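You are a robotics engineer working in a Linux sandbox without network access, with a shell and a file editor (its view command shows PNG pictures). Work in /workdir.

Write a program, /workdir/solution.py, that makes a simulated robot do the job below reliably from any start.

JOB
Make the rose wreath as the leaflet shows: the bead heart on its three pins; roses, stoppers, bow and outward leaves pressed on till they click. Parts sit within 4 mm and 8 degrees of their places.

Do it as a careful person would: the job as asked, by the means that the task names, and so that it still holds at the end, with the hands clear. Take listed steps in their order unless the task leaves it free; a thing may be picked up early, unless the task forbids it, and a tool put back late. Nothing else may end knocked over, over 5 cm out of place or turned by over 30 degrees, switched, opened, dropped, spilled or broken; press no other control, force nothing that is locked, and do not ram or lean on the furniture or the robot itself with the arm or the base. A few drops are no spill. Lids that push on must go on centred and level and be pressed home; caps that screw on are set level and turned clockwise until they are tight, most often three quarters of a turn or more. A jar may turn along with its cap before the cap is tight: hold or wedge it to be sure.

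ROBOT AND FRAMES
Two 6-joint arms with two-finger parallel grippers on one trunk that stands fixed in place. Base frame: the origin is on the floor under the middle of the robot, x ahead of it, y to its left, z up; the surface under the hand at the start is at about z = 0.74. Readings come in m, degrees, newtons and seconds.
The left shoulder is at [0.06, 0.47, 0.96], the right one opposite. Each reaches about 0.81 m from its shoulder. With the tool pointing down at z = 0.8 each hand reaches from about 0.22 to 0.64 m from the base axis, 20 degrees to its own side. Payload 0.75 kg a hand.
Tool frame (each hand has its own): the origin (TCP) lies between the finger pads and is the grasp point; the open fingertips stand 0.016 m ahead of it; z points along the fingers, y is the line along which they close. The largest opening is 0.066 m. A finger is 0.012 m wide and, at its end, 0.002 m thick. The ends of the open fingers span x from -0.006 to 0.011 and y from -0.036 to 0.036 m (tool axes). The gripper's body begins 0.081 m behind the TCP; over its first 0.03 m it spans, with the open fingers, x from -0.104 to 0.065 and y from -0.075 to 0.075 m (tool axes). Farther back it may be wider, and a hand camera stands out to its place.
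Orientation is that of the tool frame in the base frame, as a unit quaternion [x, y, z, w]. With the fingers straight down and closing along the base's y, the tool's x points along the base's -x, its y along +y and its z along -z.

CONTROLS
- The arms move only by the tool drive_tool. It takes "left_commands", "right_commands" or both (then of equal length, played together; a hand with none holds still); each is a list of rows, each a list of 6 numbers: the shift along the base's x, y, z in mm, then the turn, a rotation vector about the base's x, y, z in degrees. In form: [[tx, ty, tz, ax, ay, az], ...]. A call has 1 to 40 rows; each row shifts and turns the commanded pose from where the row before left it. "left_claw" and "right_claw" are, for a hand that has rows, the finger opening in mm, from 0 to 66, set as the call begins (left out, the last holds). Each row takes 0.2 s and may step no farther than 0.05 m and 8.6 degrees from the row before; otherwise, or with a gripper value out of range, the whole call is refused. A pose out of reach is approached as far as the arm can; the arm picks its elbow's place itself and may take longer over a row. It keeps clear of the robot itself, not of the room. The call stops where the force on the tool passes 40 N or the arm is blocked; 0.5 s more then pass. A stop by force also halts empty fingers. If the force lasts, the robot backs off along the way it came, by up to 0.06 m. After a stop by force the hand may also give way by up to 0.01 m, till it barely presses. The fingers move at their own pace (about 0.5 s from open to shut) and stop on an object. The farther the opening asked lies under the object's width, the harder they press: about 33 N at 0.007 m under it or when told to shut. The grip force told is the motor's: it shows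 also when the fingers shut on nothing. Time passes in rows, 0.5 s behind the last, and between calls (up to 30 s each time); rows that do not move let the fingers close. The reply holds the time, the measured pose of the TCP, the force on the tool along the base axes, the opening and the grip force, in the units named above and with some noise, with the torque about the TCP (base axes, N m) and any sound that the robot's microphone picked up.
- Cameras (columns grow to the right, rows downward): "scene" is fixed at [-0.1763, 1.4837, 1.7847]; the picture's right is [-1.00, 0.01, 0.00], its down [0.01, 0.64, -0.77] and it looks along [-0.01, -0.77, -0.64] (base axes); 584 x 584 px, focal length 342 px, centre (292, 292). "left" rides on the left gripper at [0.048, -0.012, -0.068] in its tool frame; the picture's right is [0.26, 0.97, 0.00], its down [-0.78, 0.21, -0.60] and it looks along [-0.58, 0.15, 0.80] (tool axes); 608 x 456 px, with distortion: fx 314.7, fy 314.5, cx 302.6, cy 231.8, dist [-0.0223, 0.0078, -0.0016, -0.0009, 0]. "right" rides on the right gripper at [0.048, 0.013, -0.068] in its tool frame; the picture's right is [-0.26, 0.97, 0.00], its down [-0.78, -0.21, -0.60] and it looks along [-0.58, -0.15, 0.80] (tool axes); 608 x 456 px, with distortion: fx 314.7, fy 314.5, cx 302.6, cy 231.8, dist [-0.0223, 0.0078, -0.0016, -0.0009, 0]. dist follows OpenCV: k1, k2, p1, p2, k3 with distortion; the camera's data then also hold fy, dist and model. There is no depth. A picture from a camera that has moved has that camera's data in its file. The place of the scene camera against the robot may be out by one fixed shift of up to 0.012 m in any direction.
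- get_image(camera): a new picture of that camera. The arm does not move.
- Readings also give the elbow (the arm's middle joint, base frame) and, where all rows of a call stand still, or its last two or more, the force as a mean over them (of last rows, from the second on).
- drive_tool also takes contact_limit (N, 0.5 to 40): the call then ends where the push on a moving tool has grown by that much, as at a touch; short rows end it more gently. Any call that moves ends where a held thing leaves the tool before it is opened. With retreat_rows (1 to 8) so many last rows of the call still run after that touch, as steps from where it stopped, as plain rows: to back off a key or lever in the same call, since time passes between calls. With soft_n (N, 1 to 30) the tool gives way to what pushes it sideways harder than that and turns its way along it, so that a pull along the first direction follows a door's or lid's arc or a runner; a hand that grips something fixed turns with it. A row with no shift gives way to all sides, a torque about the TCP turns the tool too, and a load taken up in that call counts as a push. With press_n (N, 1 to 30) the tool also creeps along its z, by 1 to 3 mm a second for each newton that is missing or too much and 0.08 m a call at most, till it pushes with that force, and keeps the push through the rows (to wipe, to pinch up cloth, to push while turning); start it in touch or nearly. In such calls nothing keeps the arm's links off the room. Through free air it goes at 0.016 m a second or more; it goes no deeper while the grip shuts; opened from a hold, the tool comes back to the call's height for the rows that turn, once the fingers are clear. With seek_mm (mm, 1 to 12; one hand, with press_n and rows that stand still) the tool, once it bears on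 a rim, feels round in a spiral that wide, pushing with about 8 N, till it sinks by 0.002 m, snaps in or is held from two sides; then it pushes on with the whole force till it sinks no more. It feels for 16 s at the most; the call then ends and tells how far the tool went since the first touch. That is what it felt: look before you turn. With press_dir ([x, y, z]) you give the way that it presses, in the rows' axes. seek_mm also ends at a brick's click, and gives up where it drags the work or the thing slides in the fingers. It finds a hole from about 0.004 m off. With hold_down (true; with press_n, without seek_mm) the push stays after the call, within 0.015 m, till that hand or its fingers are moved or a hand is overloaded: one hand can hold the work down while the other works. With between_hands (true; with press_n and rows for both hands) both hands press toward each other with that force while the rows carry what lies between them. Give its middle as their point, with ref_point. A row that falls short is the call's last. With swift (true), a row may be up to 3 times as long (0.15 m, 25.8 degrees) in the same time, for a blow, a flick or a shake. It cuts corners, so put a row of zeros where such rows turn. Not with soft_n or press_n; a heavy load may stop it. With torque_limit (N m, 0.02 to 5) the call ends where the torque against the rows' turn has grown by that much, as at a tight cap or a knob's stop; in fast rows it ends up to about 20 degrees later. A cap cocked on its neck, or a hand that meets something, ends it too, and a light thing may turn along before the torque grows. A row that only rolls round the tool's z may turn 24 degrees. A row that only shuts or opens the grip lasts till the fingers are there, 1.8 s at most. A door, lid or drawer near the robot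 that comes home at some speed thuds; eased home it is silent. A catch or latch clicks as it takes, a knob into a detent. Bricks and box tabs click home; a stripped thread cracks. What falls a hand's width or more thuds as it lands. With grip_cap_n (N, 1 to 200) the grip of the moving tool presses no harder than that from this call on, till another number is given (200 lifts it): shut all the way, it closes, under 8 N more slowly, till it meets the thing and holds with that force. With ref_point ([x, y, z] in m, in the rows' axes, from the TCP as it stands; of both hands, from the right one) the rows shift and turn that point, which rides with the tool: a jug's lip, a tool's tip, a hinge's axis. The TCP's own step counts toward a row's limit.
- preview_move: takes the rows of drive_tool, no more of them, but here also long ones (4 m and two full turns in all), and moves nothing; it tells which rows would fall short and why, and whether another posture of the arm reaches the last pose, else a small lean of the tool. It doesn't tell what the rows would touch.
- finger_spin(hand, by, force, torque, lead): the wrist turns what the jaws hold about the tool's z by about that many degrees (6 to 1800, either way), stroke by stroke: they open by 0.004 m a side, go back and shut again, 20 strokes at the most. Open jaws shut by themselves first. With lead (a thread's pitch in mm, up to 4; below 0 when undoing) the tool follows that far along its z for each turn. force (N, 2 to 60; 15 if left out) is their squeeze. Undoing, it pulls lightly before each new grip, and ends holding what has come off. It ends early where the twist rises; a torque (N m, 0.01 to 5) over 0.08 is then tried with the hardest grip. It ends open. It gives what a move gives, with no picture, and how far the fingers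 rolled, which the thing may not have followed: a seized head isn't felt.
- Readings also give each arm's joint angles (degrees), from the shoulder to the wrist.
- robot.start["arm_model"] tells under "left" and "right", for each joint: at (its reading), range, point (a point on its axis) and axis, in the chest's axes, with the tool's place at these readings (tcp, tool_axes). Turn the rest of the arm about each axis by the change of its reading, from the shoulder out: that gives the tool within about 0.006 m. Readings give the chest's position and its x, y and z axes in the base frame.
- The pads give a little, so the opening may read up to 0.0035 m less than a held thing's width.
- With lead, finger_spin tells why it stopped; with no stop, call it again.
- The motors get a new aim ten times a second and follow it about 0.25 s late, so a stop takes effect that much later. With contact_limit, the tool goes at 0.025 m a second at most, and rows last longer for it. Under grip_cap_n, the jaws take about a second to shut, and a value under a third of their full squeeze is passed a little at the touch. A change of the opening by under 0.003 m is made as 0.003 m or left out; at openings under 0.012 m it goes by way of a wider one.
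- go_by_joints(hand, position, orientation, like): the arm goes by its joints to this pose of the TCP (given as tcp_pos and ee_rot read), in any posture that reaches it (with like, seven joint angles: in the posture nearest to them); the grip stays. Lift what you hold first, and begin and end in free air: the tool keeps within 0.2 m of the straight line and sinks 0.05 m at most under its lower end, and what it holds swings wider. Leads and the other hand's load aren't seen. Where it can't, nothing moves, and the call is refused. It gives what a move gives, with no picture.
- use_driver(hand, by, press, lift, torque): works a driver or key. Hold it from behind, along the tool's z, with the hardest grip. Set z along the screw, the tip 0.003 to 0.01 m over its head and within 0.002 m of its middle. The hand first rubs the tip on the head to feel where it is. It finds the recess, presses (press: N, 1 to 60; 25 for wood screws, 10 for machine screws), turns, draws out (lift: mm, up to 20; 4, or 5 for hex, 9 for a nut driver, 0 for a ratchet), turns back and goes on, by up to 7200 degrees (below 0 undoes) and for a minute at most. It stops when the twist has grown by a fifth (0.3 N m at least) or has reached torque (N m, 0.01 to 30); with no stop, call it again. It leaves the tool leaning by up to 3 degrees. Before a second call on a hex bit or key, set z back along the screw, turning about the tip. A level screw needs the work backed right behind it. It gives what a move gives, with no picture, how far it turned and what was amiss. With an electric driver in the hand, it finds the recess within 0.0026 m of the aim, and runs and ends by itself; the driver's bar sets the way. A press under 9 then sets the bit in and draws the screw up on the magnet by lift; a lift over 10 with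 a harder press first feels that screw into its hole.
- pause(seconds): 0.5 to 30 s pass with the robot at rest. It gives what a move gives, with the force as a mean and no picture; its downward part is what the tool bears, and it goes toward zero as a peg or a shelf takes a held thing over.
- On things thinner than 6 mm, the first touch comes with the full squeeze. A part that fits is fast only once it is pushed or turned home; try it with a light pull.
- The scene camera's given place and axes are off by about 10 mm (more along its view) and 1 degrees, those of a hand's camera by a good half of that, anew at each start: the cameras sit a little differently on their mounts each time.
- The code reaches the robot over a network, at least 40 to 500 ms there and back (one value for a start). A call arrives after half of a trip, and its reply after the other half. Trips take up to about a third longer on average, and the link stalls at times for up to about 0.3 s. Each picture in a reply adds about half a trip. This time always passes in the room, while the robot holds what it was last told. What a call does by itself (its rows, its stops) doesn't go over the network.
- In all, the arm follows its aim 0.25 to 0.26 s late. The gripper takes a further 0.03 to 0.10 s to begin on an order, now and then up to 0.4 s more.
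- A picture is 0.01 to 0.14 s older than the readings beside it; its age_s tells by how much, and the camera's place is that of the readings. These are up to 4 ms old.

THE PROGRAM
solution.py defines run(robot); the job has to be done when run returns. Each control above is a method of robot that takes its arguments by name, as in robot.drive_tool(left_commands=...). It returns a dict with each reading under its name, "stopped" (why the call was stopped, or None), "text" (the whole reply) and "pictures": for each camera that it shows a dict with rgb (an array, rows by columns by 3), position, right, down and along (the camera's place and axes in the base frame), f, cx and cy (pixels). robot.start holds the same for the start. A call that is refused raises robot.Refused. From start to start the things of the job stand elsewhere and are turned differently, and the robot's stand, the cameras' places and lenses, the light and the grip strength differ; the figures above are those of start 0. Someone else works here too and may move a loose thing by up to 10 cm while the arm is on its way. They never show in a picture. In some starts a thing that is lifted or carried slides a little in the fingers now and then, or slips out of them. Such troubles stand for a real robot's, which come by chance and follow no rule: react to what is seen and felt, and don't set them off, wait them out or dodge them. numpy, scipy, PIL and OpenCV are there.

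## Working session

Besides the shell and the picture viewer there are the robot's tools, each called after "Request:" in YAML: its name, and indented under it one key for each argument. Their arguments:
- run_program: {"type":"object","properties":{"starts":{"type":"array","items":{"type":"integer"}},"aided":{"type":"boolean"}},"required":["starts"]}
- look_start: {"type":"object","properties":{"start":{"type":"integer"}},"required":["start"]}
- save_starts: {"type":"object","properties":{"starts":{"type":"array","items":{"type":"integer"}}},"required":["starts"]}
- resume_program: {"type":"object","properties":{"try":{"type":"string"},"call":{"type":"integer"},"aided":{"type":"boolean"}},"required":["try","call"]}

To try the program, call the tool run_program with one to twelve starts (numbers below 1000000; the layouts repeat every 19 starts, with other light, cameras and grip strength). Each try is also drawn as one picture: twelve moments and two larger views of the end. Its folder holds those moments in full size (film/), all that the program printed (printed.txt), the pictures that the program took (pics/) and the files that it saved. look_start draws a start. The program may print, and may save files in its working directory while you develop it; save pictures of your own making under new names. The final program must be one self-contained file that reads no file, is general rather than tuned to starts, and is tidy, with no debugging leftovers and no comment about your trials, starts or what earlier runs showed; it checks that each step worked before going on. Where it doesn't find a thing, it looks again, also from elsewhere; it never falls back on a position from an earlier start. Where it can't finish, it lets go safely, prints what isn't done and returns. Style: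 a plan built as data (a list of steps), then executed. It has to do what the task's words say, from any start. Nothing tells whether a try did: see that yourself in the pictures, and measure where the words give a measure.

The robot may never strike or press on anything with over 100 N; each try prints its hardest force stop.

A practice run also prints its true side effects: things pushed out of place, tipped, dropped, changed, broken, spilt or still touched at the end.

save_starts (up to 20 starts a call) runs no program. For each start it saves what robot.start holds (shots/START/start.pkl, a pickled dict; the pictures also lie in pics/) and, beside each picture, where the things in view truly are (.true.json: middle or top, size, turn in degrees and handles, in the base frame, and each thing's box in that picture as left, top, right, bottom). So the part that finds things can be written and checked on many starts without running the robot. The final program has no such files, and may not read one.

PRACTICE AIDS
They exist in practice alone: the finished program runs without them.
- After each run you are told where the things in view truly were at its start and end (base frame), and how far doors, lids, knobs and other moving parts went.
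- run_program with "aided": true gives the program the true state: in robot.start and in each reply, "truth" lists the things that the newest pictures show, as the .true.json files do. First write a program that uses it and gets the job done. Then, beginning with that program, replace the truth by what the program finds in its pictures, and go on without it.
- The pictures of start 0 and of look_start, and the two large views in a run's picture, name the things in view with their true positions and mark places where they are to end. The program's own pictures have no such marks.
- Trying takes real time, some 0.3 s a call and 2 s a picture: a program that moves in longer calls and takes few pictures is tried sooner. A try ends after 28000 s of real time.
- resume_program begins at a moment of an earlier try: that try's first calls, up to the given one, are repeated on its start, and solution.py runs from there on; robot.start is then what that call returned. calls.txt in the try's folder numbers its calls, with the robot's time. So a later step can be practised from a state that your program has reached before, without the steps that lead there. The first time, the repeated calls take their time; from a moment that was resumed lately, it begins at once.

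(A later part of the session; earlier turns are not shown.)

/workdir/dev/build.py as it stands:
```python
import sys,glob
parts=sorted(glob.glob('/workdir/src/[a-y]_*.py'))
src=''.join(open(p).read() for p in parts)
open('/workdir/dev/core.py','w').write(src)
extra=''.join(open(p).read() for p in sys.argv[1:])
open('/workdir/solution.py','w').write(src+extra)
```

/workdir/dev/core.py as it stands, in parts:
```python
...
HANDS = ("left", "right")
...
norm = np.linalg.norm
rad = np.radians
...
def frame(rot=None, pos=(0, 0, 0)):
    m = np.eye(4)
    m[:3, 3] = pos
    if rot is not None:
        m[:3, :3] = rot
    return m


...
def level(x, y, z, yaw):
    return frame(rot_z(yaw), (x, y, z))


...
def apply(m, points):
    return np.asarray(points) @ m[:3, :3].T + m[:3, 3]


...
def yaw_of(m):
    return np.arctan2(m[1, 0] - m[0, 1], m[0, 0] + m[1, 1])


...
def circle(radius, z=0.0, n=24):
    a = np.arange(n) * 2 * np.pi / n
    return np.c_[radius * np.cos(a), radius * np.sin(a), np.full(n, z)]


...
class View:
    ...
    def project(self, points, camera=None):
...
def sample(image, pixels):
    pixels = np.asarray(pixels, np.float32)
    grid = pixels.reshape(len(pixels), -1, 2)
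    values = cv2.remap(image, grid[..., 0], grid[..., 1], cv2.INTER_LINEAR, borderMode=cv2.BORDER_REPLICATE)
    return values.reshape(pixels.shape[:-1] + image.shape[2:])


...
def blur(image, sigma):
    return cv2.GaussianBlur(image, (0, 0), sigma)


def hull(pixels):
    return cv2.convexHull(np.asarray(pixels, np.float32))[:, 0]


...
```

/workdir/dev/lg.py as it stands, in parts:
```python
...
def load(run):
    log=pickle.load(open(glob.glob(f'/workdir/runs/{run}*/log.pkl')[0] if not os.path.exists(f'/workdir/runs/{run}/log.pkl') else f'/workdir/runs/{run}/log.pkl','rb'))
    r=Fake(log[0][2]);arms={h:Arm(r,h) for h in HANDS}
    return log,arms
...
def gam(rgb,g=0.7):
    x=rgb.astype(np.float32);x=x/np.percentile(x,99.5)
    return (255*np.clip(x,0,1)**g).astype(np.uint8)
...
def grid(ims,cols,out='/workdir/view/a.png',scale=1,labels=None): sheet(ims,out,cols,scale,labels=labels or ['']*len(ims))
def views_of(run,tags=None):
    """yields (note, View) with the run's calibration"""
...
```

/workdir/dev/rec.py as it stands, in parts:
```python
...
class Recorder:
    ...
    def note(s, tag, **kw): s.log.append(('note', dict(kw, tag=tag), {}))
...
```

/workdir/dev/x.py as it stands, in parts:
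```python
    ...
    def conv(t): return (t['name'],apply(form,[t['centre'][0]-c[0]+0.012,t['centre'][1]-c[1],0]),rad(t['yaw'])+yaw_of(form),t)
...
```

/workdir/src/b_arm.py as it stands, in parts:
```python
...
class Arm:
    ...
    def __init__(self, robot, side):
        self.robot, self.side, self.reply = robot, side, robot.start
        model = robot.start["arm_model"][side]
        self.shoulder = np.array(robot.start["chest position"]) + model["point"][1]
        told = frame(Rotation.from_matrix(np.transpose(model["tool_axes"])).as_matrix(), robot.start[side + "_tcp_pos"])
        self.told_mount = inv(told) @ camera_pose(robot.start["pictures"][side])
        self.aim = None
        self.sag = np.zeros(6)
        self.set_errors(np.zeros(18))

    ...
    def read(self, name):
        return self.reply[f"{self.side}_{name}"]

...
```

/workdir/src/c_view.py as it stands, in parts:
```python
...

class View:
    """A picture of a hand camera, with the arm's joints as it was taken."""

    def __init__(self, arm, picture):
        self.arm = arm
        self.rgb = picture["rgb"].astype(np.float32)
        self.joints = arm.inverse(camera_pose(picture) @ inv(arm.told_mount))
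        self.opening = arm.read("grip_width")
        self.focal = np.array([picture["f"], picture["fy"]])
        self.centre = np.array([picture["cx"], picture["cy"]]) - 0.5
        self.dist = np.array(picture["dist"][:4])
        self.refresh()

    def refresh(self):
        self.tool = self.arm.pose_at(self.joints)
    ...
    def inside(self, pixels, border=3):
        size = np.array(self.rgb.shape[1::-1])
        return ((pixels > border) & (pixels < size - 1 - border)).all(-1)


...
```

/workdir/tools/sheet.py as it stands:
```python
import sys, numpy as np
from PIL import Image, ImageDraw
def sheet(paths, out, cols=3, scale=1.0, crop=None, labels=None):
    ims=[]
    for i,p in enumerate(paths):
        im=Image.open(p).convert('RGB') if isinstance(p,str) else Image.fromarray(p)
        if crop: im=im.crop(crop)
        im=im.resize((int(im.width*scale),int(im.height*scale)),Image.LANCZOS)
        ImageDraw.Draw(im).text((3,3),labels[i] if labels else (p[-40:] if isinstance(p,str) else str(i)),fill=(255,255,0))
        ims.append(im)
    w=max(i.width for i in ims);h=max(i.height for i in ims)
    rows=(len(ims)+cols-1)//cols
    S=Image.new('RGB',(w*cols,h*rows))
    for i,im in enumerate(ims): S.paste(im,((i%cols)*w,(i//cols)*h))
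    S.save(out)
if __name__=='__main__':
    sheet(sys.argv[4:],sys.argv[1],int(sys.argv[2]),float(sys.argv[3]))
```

View /workdir/view/b.png

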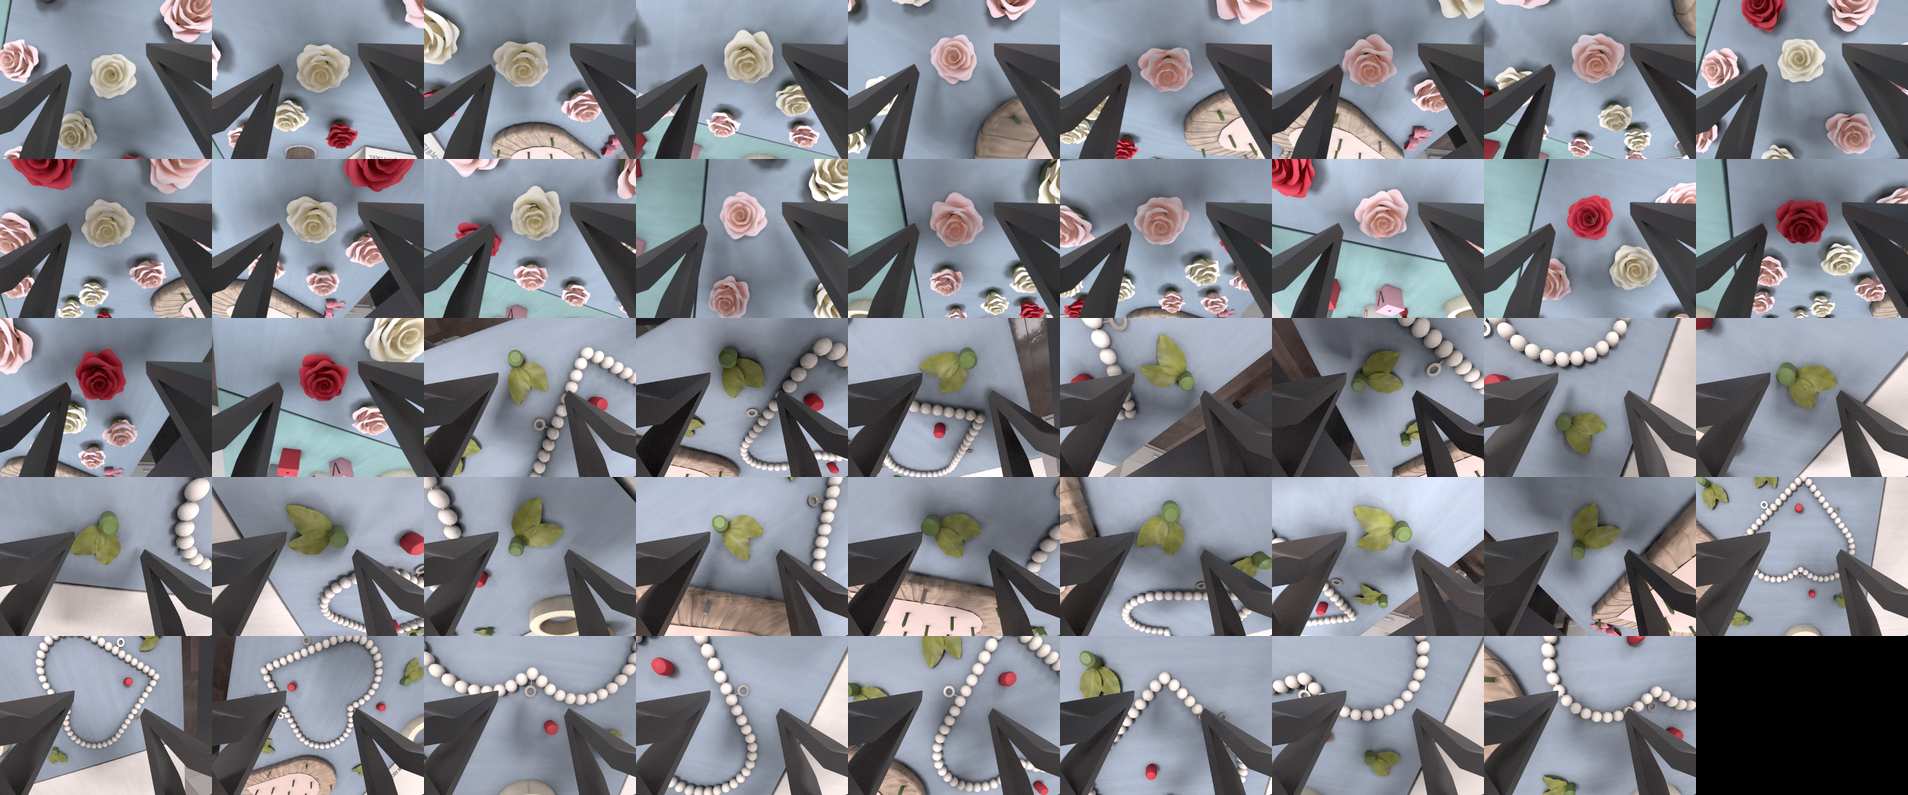

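```bash
cd /workdir/dev && cat >> lg.py <<'EOF'
def truth_conv(form,truth):
    c=np.array([t for t in truth if 'form' in t['name']][0]['centre'])
    return lambda t:level(*apply(form,[t['centre'][0]-c[0]+0.012,t['centre'][1]-c[1],0]),rad(t['yaw'])+yaw_of(form))
def ortho(v,M,z,half=0.04,n=200):
    g=(np.arange(n)+0.5)/n*2*half-half;X,Y=np.meshgrid(g,-g)
    return sample(v.rgb,v.project(apply(M,np.stack([X,Y,X*0+z],-1))))
def closeups(run,name):
    V,arms,form=views_of(run,('close','survey'));conv=truth_conv(form,sum([v.truth for v in V],[]));out=[]
    for v in V:
        if v.note['tag']=='close' and name in v.note['name']:
            c=[t for t in v.truth if t['name']==v.note['name'].replace('_part','')]
            if c:
                t=min(c,key=lambda t:norm(conv(t)[:3,3]-v.note['p']));v.part=conv(t);v.t=t;v.run=run;out.append(v)
    return out
EOF
python3 - <<'EOF'
from lg import *
ims=[]
for run in('009_start3','009_start6'):
    for v in closeups(run,'rose'):
        d=v.part[:3,3]-v.camera[:3,3]
        if norm(d[:2])<0.03: ims.append(draw_:=gam(ortho(v,v.part,0.028,n=240)));cv2.drawMarker(draw_,(120,120),(0,0,0))
for run in('009_start3','009_start6'):
    for v in closeups(run,'leaf '):
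        d=v.part[:3,3]-v.camera[:3,3]
        if norm(d[:2])<0.03: ims.append(draw_:=gam(ortho(v,v.part,0.008,n=240)));cv2.drawMarker(draw_,(120,120),(0,0,0))
grid(ims,6)
EOF
```

```text
(no output)
```

View /workdir/view/a.png

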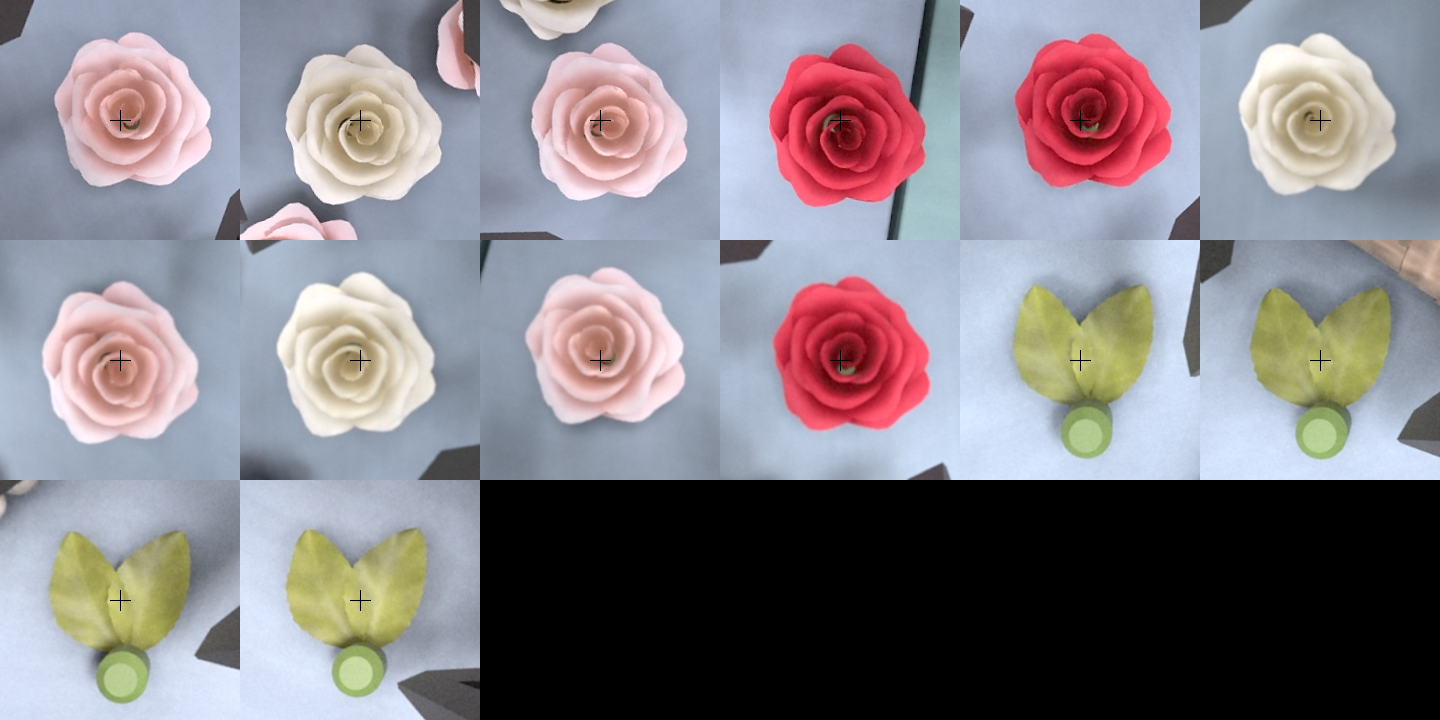

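```bash
cd /workdir/dev && cat > an10.py <<'EOF'
from lg import *
import json
def chroma(rgb):
    l=np.log(rgb+6.0);return np.stack([l[...,0]-l[...,2],l[...,1]-(l[...,0]+l[...,2])/2],-1)
def mat_colour(rgb):
    s=blur(rgb,2)[::4,::4].reshape(-1,3);c=chroma(s);lit=s.mean(1)>0.45*np.percentile(s.mean(1),95)
    ok=lit&(c[:,0]<np.percentile(c[lit,0],3)+0.16)
    ok&=c[:,1]<np.percentile(c[ok,1],10)+0.05
    return np.median(s[ok],0),ok.mean()
if __name__=='__main__':
    D={};ims=[]
    for s in range(19):
        st=pickle.load(open(f'/workdir/shots/{s}/start.pkl','rb'))
        for h in HANDS:
            rgb=st['pictures'][h]['rgb'].astype(np.float32);m,fr=mat_colour(rgb)
            wb=rgb/m*[110,125,155];ims.append(np.clip(wb,0,255).astype(np.uint8))
            dark=np.median(rgb[-60:,-200:-100].reshape(-1,3)[:,:],0)
            print(s,h,m.round(),chroma(m).round(2),round(fr,2))
            for t in json.load(open(glob.glob(f'/workdir/shots/{s}/pics/*{h}.true.json')[0]))['things']:
                if 'box' in t:
                    b=t['box'];x,y=(b[0]+b[2])//2,(b[1]+b[3])//2;r=max(2,(b[2]-b[0])//5)
                    if r<x<608-r and r<y<456-r: D.setdefault(t['name'],[]).append(np.median(wb[y-r:y+r,x-r:x+r].reshape(-1,3),0))
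    for k,v in D.items():
        c=chroma(np.array(v));print(k,len(v),np.median(v,0).round(),np.percentile(c,[10,50,90],axis=0).T.round(2).tolist())
    grid(ims,8,scale=0.39)
EOF
python3 an10.py
```

```text
0 left [ 92.  93. 100.] [-0.08 -0.03] 0.32
0 right [ 91. 101. 116.] [-0.22 -0.02] 0.26
1 left [ 98. 106. 117.] [-0.17 -0.01] 0.29
1 right [122. 131. 139.] [-0.13  0.01] 0.25
2 left [82. 84. 93.] [-0.13 -0.03] 0.24
2 right [ 88. 103. 121.] [-0.3  -0.01] 0.24
3 left [ 89.  97. 112.] [-0.22 -0.02] 0.23
3 right [100. 110. 131.] [-0.26 -0.04] 0.27
4 left [ 87. 110. 133.] [-0.4   0.02] 0.26
4 right [ 95. 108. 125.] [-0.26 -0.01] 0.25
5 left [ 91. 103. 113.] [-0.21  0.01] 0.27
5 right [116. 123. 130.] [-0.11  0.  ] 0.3
6 left [ 94. 101. 115.] [-0.18 -0.03] 0.3
6 right [115. 131. 151.] [-0.26 -0.01] 0.27
7 left [119. 135. 153.] [-0.24 -0.  ] 0.32
7 right [122. 138. 159.] [-0.25 -0.01] 0.26
8 left [112. 127. 145.] [-0.25 -0.  ] 0.32
8 right [119. 136. 157.] [-0.27 -0.  ] 0.23
9 left [101. 108. 118.] [-0.15 -0.01] 0.27
9 right [ 91. 100. 112.] [-0.2  -0.01] 0.28
10 left [ 90. 100. 110.] [-0.19  0.  ] 0.28
10 right [ 93. 102. 111.] [-0.17  0.01] 0.27
11 left [ 96. 108. 124.] [-0.24 -0.01] 0.28
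11 right [ 82.  92. 104.] [-0.23 -0.  ] 0.29
12 left [107. 121. 140.] [-0.25 -0.01] 0.3
12 right [120. 140. 160.] [-0.28  0.  ] 0.27
13 left [ 89. 102. 122.] [-0.3  -0.02] 0.26
13 right [105. 126. 156.] [-0.38 -0.02] 0.25
14 left [75. 85. 95.] [-0.21  0.01] 0.21
14 right [104. 115. 126.] [-0.18  0.01] 0.24
15 left [ 99. 111. 126.] [-0.23 -0.01] 0.27
15 right [ 94. 111. 129.] [-0.3  0. ] 0.23
16 left [ 99. 104. 111.] [-0.11 -0.01] 0.17
16 right [113. 127. 146.] [-0.24 -0.01] 0.22
17 left [111. 120. 136.] [-0.2  -0.02] 0.29
17 right [102. 115. 129.] [-0.22 -0.  ] 0.29
18 left [ 91. 102. 116.] [-0.23 -0.01] 0.25
18 right [100. 106. 120.] [-0.17 -0.03] 0.28
pegged heart form 38 [199. 171. 177.] [[0.1, 0.12, 0.15], [-0.09, -0.09, -0.08]]
leaf sprig 56 [88. 93. 50.] [[0.18, 0.53, 0.6], [0.22, 0.32, 0.35]]
eyelet bead heart 19 [108. 123. 154.] [[-0.35, -0.34, -0.33], [-0.04, -0.04, -0.03]]
cream silk rose 55 [130. 118. 100.] [[0.15, 0.26, 0.31], [0.01, 0.03, 0.05]]
red silk rose 30 [76.  7. 14.] [[1.25, 1.39, 1.54], [-1.2, -1.1, -1.01]]
pink silk rose 95 [138.  94.  96.] [[0.23, 0.36, 0.43], [-0.2, -0.18, -0.16]]
red stopper 3 [118.  24.  34.] [[1.07, 1.09, 1.12], [-0.87, -0.87, -0.83]]
```

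View /workdir/view/a.png

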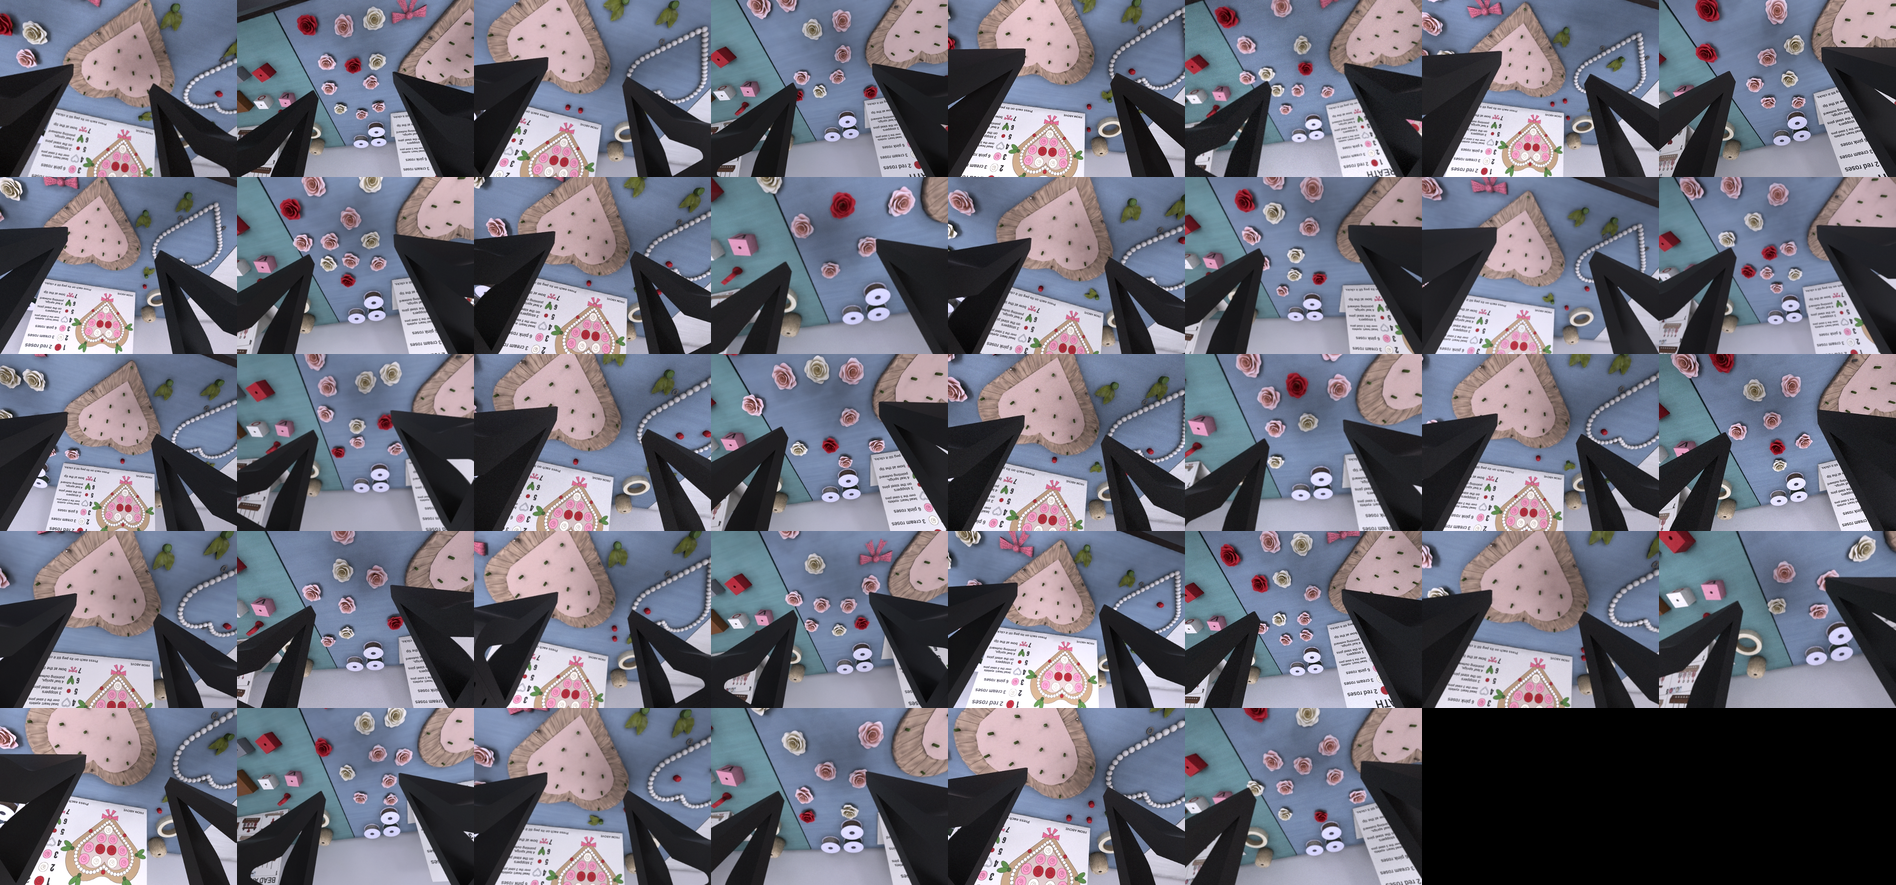

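```bash
cd /workdir/dev && cat > an11.py <<'EOF'
from lg import *
import sys
F=np.array([[-1.3,0,15.5],[9,0,15.5],[-1.3,1.5,15.5],[9,1.5,15.5],[-18,0,-50],[-18,19,-50],[30,0,-50],[30,19,-50]])/1000
def outline(v,pts,im,s,col=(255,255,0)):
    h=hull(v.project(pts));cv2.polylines(im,[(((h+0.5)*s-0.5)*16).astype(np.int32)],True,col,1,cv2.LINE_AA,4)
if __name__=='__main__':
    V,arms,form=views_of('006_start2',('finger','other'));ims=[]
    fv=[v for v in V if v.note['tag']=='finger']
    for v in [fv[3],fv[12],fv[18],fv[27]]:
        im=gam(v.rgb,0.5)
        for sg in(-1,1): outline(v,apply(v.tool,(F+[0,v.opening/2,0])*[1,sg,1]),im,1)
        ims.append(im)
    for v in [v for v in V if v.note['tag']=='other']:
        im=cv2.resize(gam(v.rgb,0.5),None,fx=2,fy=2,interpolation=cv2.INTER_CUBIC);T=v.note['pose']
        for sg in(-1,1): outline(v,apply(T,(F+[0,0.033,0])*[1,sg,1]),im,2)
        outline(v,apply(T,np.array(list(itertools.product([-.104,.065],[-.075,.075],[-.081,-.111])))),im,2,(255,0,0))
        ims.append(im[250:850,350:1000])
    grid(ims,3)
EOF
python3 an11.py
```

```text
(no output)
```

View /workdir/view/a.png

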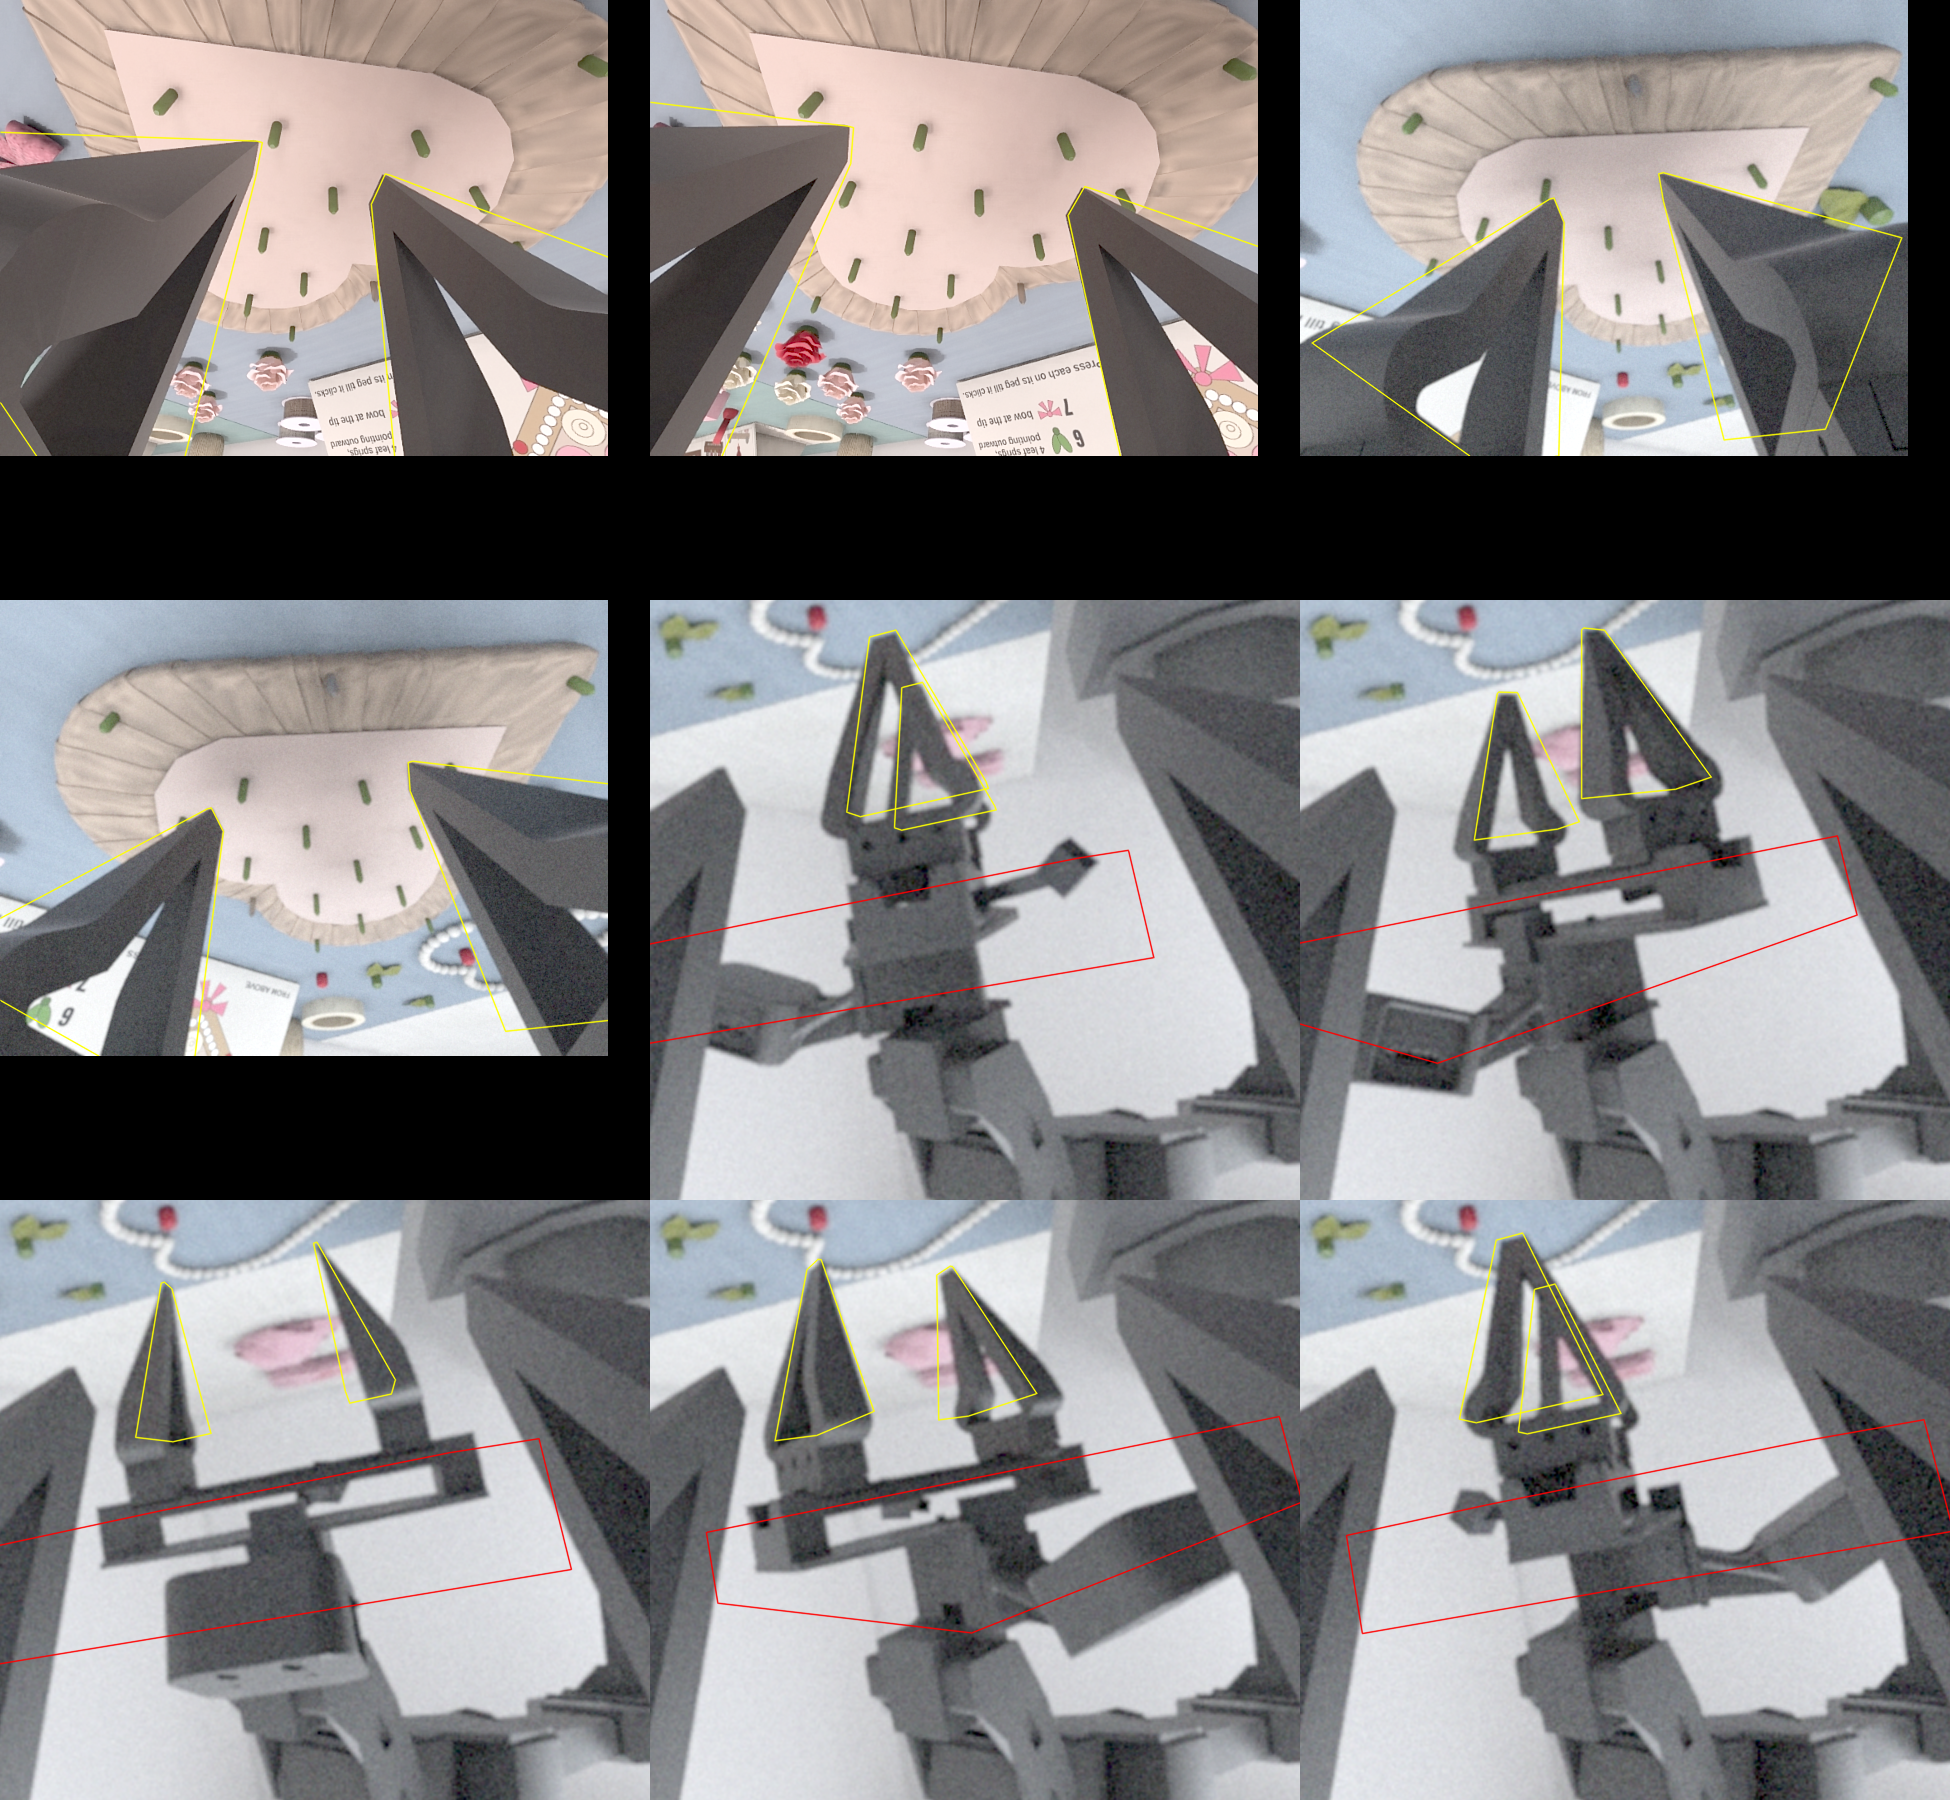

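```bash
cd /workdir && python3 - <<'EOF'
import re
s=open('src/c_view.py').read()
s=s.replace('''class View:
    """A picture of a hand camera, with the arm's joints as it was taken."""

    def __init__(self, arm, picture):
        self.arm = arm
        self.rgb = picture["rgb"].astype(np.float32)
''','''def tints(rgb):
    """How much warmer than grey a colour is, and how much greener, whatever its brightness."""
    r, g, b = np.moveaxis(np.log(rgb + 6.0), -1, 0)
    return r - b, g - (r + b) / 2


def mat_colour(rgb):
    """The colour of the work mat: the bluest of the well-lit surfaces."""
    colours = blur(rgb.astype(np.float32), 2)[::4, ::4].reshape(-1, 3)
    warm, green = tints(colours)
    own = colours.mean(1) > 0.45 * np.percentile(colours.mean(1), 95)
    own &= warm < np.percentile(warm[own], 3) + 0.16
    own &= green < np.percentile(green[own], 10) + 0.05
    return np.median(colours[own], 0)


class View:
    """A picture of a hand camera, with the arm's joints as it was taken. The mat is grey (120) in it."""

    def __init__(self, arm, picture):
        self.arm = arm
        self.rgb = (picture["rgb"] * (120 / arm.mat_colour)).astype(np.float32)
''')
open('src/c_view.py','w').write(s)
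s=open('src/b_arm.py').read()
s=s.replace('''        self.aim = None
''','''        self.mat_colour = mat_colour(robot.start["pictures"][side]["rgb"])
        self.aim = None
''')
open('src/b_arm.py','w').write(s)
EOF
python3 dev/build.py; cd dev; cat > learn.py <<'EOF'
from lg import *
from scipy.sparse import coo_matrix
from scipy.sparse.linalg import lsqr
def contour(view,pieces,pose,spacing=3,hide=None):
    """returns vertex index pairs, weights, pixels, normals"""
    A,B,T,N,U=[],[],[],[],[];mask=np.zeros(view.rgb.shape[:2],np.uint8);off=0
    for piece in pieces:
        px=view.project(apply(pose,piece));a=cv2.convexHull(px.astype(np.float32),returnPoints=False)[:,0];b=np.roll(a,-1)
        cv2.fillConvexPoly(mask,np.round(np.clip(px[a],-3000,3000)*16).astype(np.int32),1,8,4)
        e=px[b]-px[a];L=norm(e,axis=1);c=np.cumsum(L);s=np.arange(spacing/2,c[-1],spacing);i=np.searchsorted(c,s);t=1-(c[i]-s)/L[i]
        A.append(a[i]+off);B.append(b[i]+off);T.append(t);N.append(e[i][:,::-1]*[1,-1]/L[i,None]);off+=len(piece)
    A,B,T,N=map(np.concatenate,(A,B,T,N));V=np.vstack(pieces)
    U=view.project(apply(pose,V[A]*(1-T[:,None])+V[B]*T[:,None]))
    ok=view.inside(U,8)&(sample(mask,U+2.2*N)==0)
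    if hide is not None: ok&=(sample(hide,U+3*N)==0)&(sample(hide,U-3*N)==0)
    return A[ok],B[ok],T[ok],U[ok],N[ok]
def edges(feat,U,N,R,least):
    s=np.arange(-R-2,R+2.01,0.5);prof=sample(feat,U[:,None]+s[:,None]*N[:,None])
    g=prof[:,:-4]-prof[:,4:];s=s[2:-2]
    k=(g*np.exp(-0.5*(s/R)**2)).argmax(1);top=g[np.arange(len(g)),k]
    w=np.clip(g-0.5*top[:,None],0,None)*(abs(s-s[k][:,None])<=2.5)
    return (w*s).sum(1)/(w.sum(1)+1e-9),(top>least)&(abs(s[k])<R)
def dproj(view,X,N):
    u=view.project(X);return np.stack([((view.project(X+d)-u)*N).sum(1) for d in np.eye(3)*1e-5],1)/1e-5
def learn(items,pieces,poses,Rs,basis=None,damp=1/0.001,posedof=True,least=4,verbose=True):
    """items: (view,feat,hide,pose index). basis: matrix (3V x P) mapping params to vertex moves"""
    sizes=np.cumsum([len(p) for p in pieces])[:-1];V=np.vstack(pieces).astype(float);nv=V.size;poses=list(poses)
    for R in Rs:
        rows,cols,vals,res=[],[],[],[];n=0;pieces=np.split(V,sizes)
        for view,feat,hide,k in items:
            M=poses[k];A,B,T,U,N=contour(view,pieces,M,3,hide)
            if len(U)<5: continue
            d,ok=edges(feat,U,N,R,least);A,B,T,U,N,d=[x[ok] for x in(A,B,T,U,N,d)]
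            X=V[A]*(1-T[:,None])+V[B]*T[:,None];G=dproj(view,apply(M,X),N)@M[:3,:3];w=1/np.sqrt(1+(d/(0.25*R+0.3))**2);r=n+np.arange(len(d));n+=len(d)
            for j in range(3):
                rows+=[r,r];cols+=[3*A+j,3*B+j];vals+=[w*G[:,j]*(1-T),w*G[:,j]*T]
            if posedof:
                rows+=[r]*3;cols+=[np.full(len(r),nv+3*k+j) for j in range(3)];vals+=[w*G[:,0],w*G[:,1],w*(G[:,1]*X[:,0]-G[:,0]*X[:,1])/0.02]
            res.append(np.c_[w*d,d])
        res=np.vstack(res);J=coo_matrix((np.concatenate(vals),(np.concatenate(rows),np.concatenate(cols))),(n,nv+3*len(poses))).tocsr()
        H=(J.T@J).toarray();g=J.T@res[:,0]
        Bm=np.eye(nv) if basis is None else basis(V)
        from scipy.linalg import block_diag
        Bf=block_diag(Bm,np.eye(3*len(poses)));x=Bf@np.linalg.solve(Bf.T@H@Bf+np.diag(np.r_[np.full(Bm.shape[1],damp*8),np.full(3*len(poses),300.)]**2),Bf.T@g)
        V=V+x[:nv].reshape(-1,3)
        for k in range(len(poses)):
            p=x[nv+3*k:nv+3*k+3];poses[k]=poses[k]@level(p[0],p[1],0,p[2]/0.02)
        if verbose: print(R,n,np.median(abs(res[:,1])).round(3),np.percentile(abs(res[:,1]),90).round(2))
    return np.split(V,sizes),poses
def show(view,pieces,pose,half=110,s=2,hide=None):
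    im=cv2.resize(gam(view.rgb,0.7),None,fx=s,fy=s,interpolation=cv2.INTER_CUBIC)
    for u in contour(view,pieces,pose,2,hide)[3]: cv2.circle(im,tuple(int(x) for x in ((u+0.5)*s-0.5)*16),10,(0,0,255),-1,cv2.LINE_AA,4)
    c=(view.project(apply(pose,np.vstack(pieces).mean(0)))*s).astype(int);im=np.pad(im,((1000,1000),(1000,1000),(0,0)));c=np.clip(c,-300,1400)+1000;h=int(half*s)
    return im[c[1]-h:c[1]+h,c[0]-h:c[0]+h]
EOF
cat > an12.py <<'EOF'
from learn import *
F=np.array([[-1.3,0,15.5],[9,0,15.5],[-1.3,1.5,15.5],[9,1.5,15.5],[-22,2,-50],[-22,20,-50],[24,2,-50],[24,20,-50]])/1000
items=[];poses=[]
for run in('006_start2','006_start5','006_start15'):
    V,arms,form=views_of(run,('finger','other'))
    for v in V:
        feat=-blur(np.log(v.rgb.mean(2)+10),0.7)*60
        if v.note['tag']=='finger':
            if v.opening<0.01: continue
            T,w=v.tool,v.opening;hide=np.zeros(v.rgb.shape[:2],np.uint8);c=v.project(v.tool[:3,3])
            hide[:]=1;cv2.circle(hide,tuple(c.astype(int)),230,0,-1)
        else: T,w,hide=v.note['pose'],0.066,None
        for sg in(-1,1): items.append((v,feat,hide,len(poses)));poses.append(T@np.diag([1,sg,1,1.])@frame(pos=[0,w/2,0]))
def basis(V):
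    B=[]
    for idx,ax in [([0,2],0),([1,3],0),([0,1],1),([2,3],1),([0,1,2,3],2),([4],0),([5],0),([6],0),([7],0),([4,6],1),([5,7],1)]:
        b=np.zeros((8,3));b[idx,ax]=1;B.append(b.ravel())
    return np.array(B).T
P,_=learn(items,[F],poses,[14,14,10,10,6,6,4,3,3],basis,posedof=False,least=8);print((P[0]*1000).round(1).tolist())
ims=[]
for i in (0,30,48,96,200,260):
    v=items[i][0];im=gam(v.rgb,0.5)
    for k in(i,i+1): cv2.polylines(im,[(hull(v.project(apply(poses[k],P[0])))*16).astype(np.int32)],True,(255,255,0),1,cv2.LINE_AA,4)
    ims.append(im)
grid(ims,3)
EOF
python3 an12.py
```

```text
14 26433 3.494 9.38
14 27569 2.933 8.32
10 27304 2.583 6.4
10 27891 2.544 6.34
6 25809 2.099 4.84
6 25909 2.054 4.83
4 21130 1.422 3.53
3 17965 1.07 2.73
3 17910 1.045 2.74
[[-3.0, 0.4, 16.8], [7.7, 0.4, 16.8], [-3.0, 2.9, 16.8], [7.7, 2.9, 16.8], [-25.0, 6.1, -50.0], [-24.5, 26.6, -50.0], [20.6, 6.1, -50.0], [22.2, 26.6, -50.0]]Traceback (most recent call last):
  File "/workdir/dev/an12.py", line 22, in <module>
    v=items[i][0];im=gam(v.rgb,0.5)
      ~~~~~^^^
IndexError: list index out of range
```

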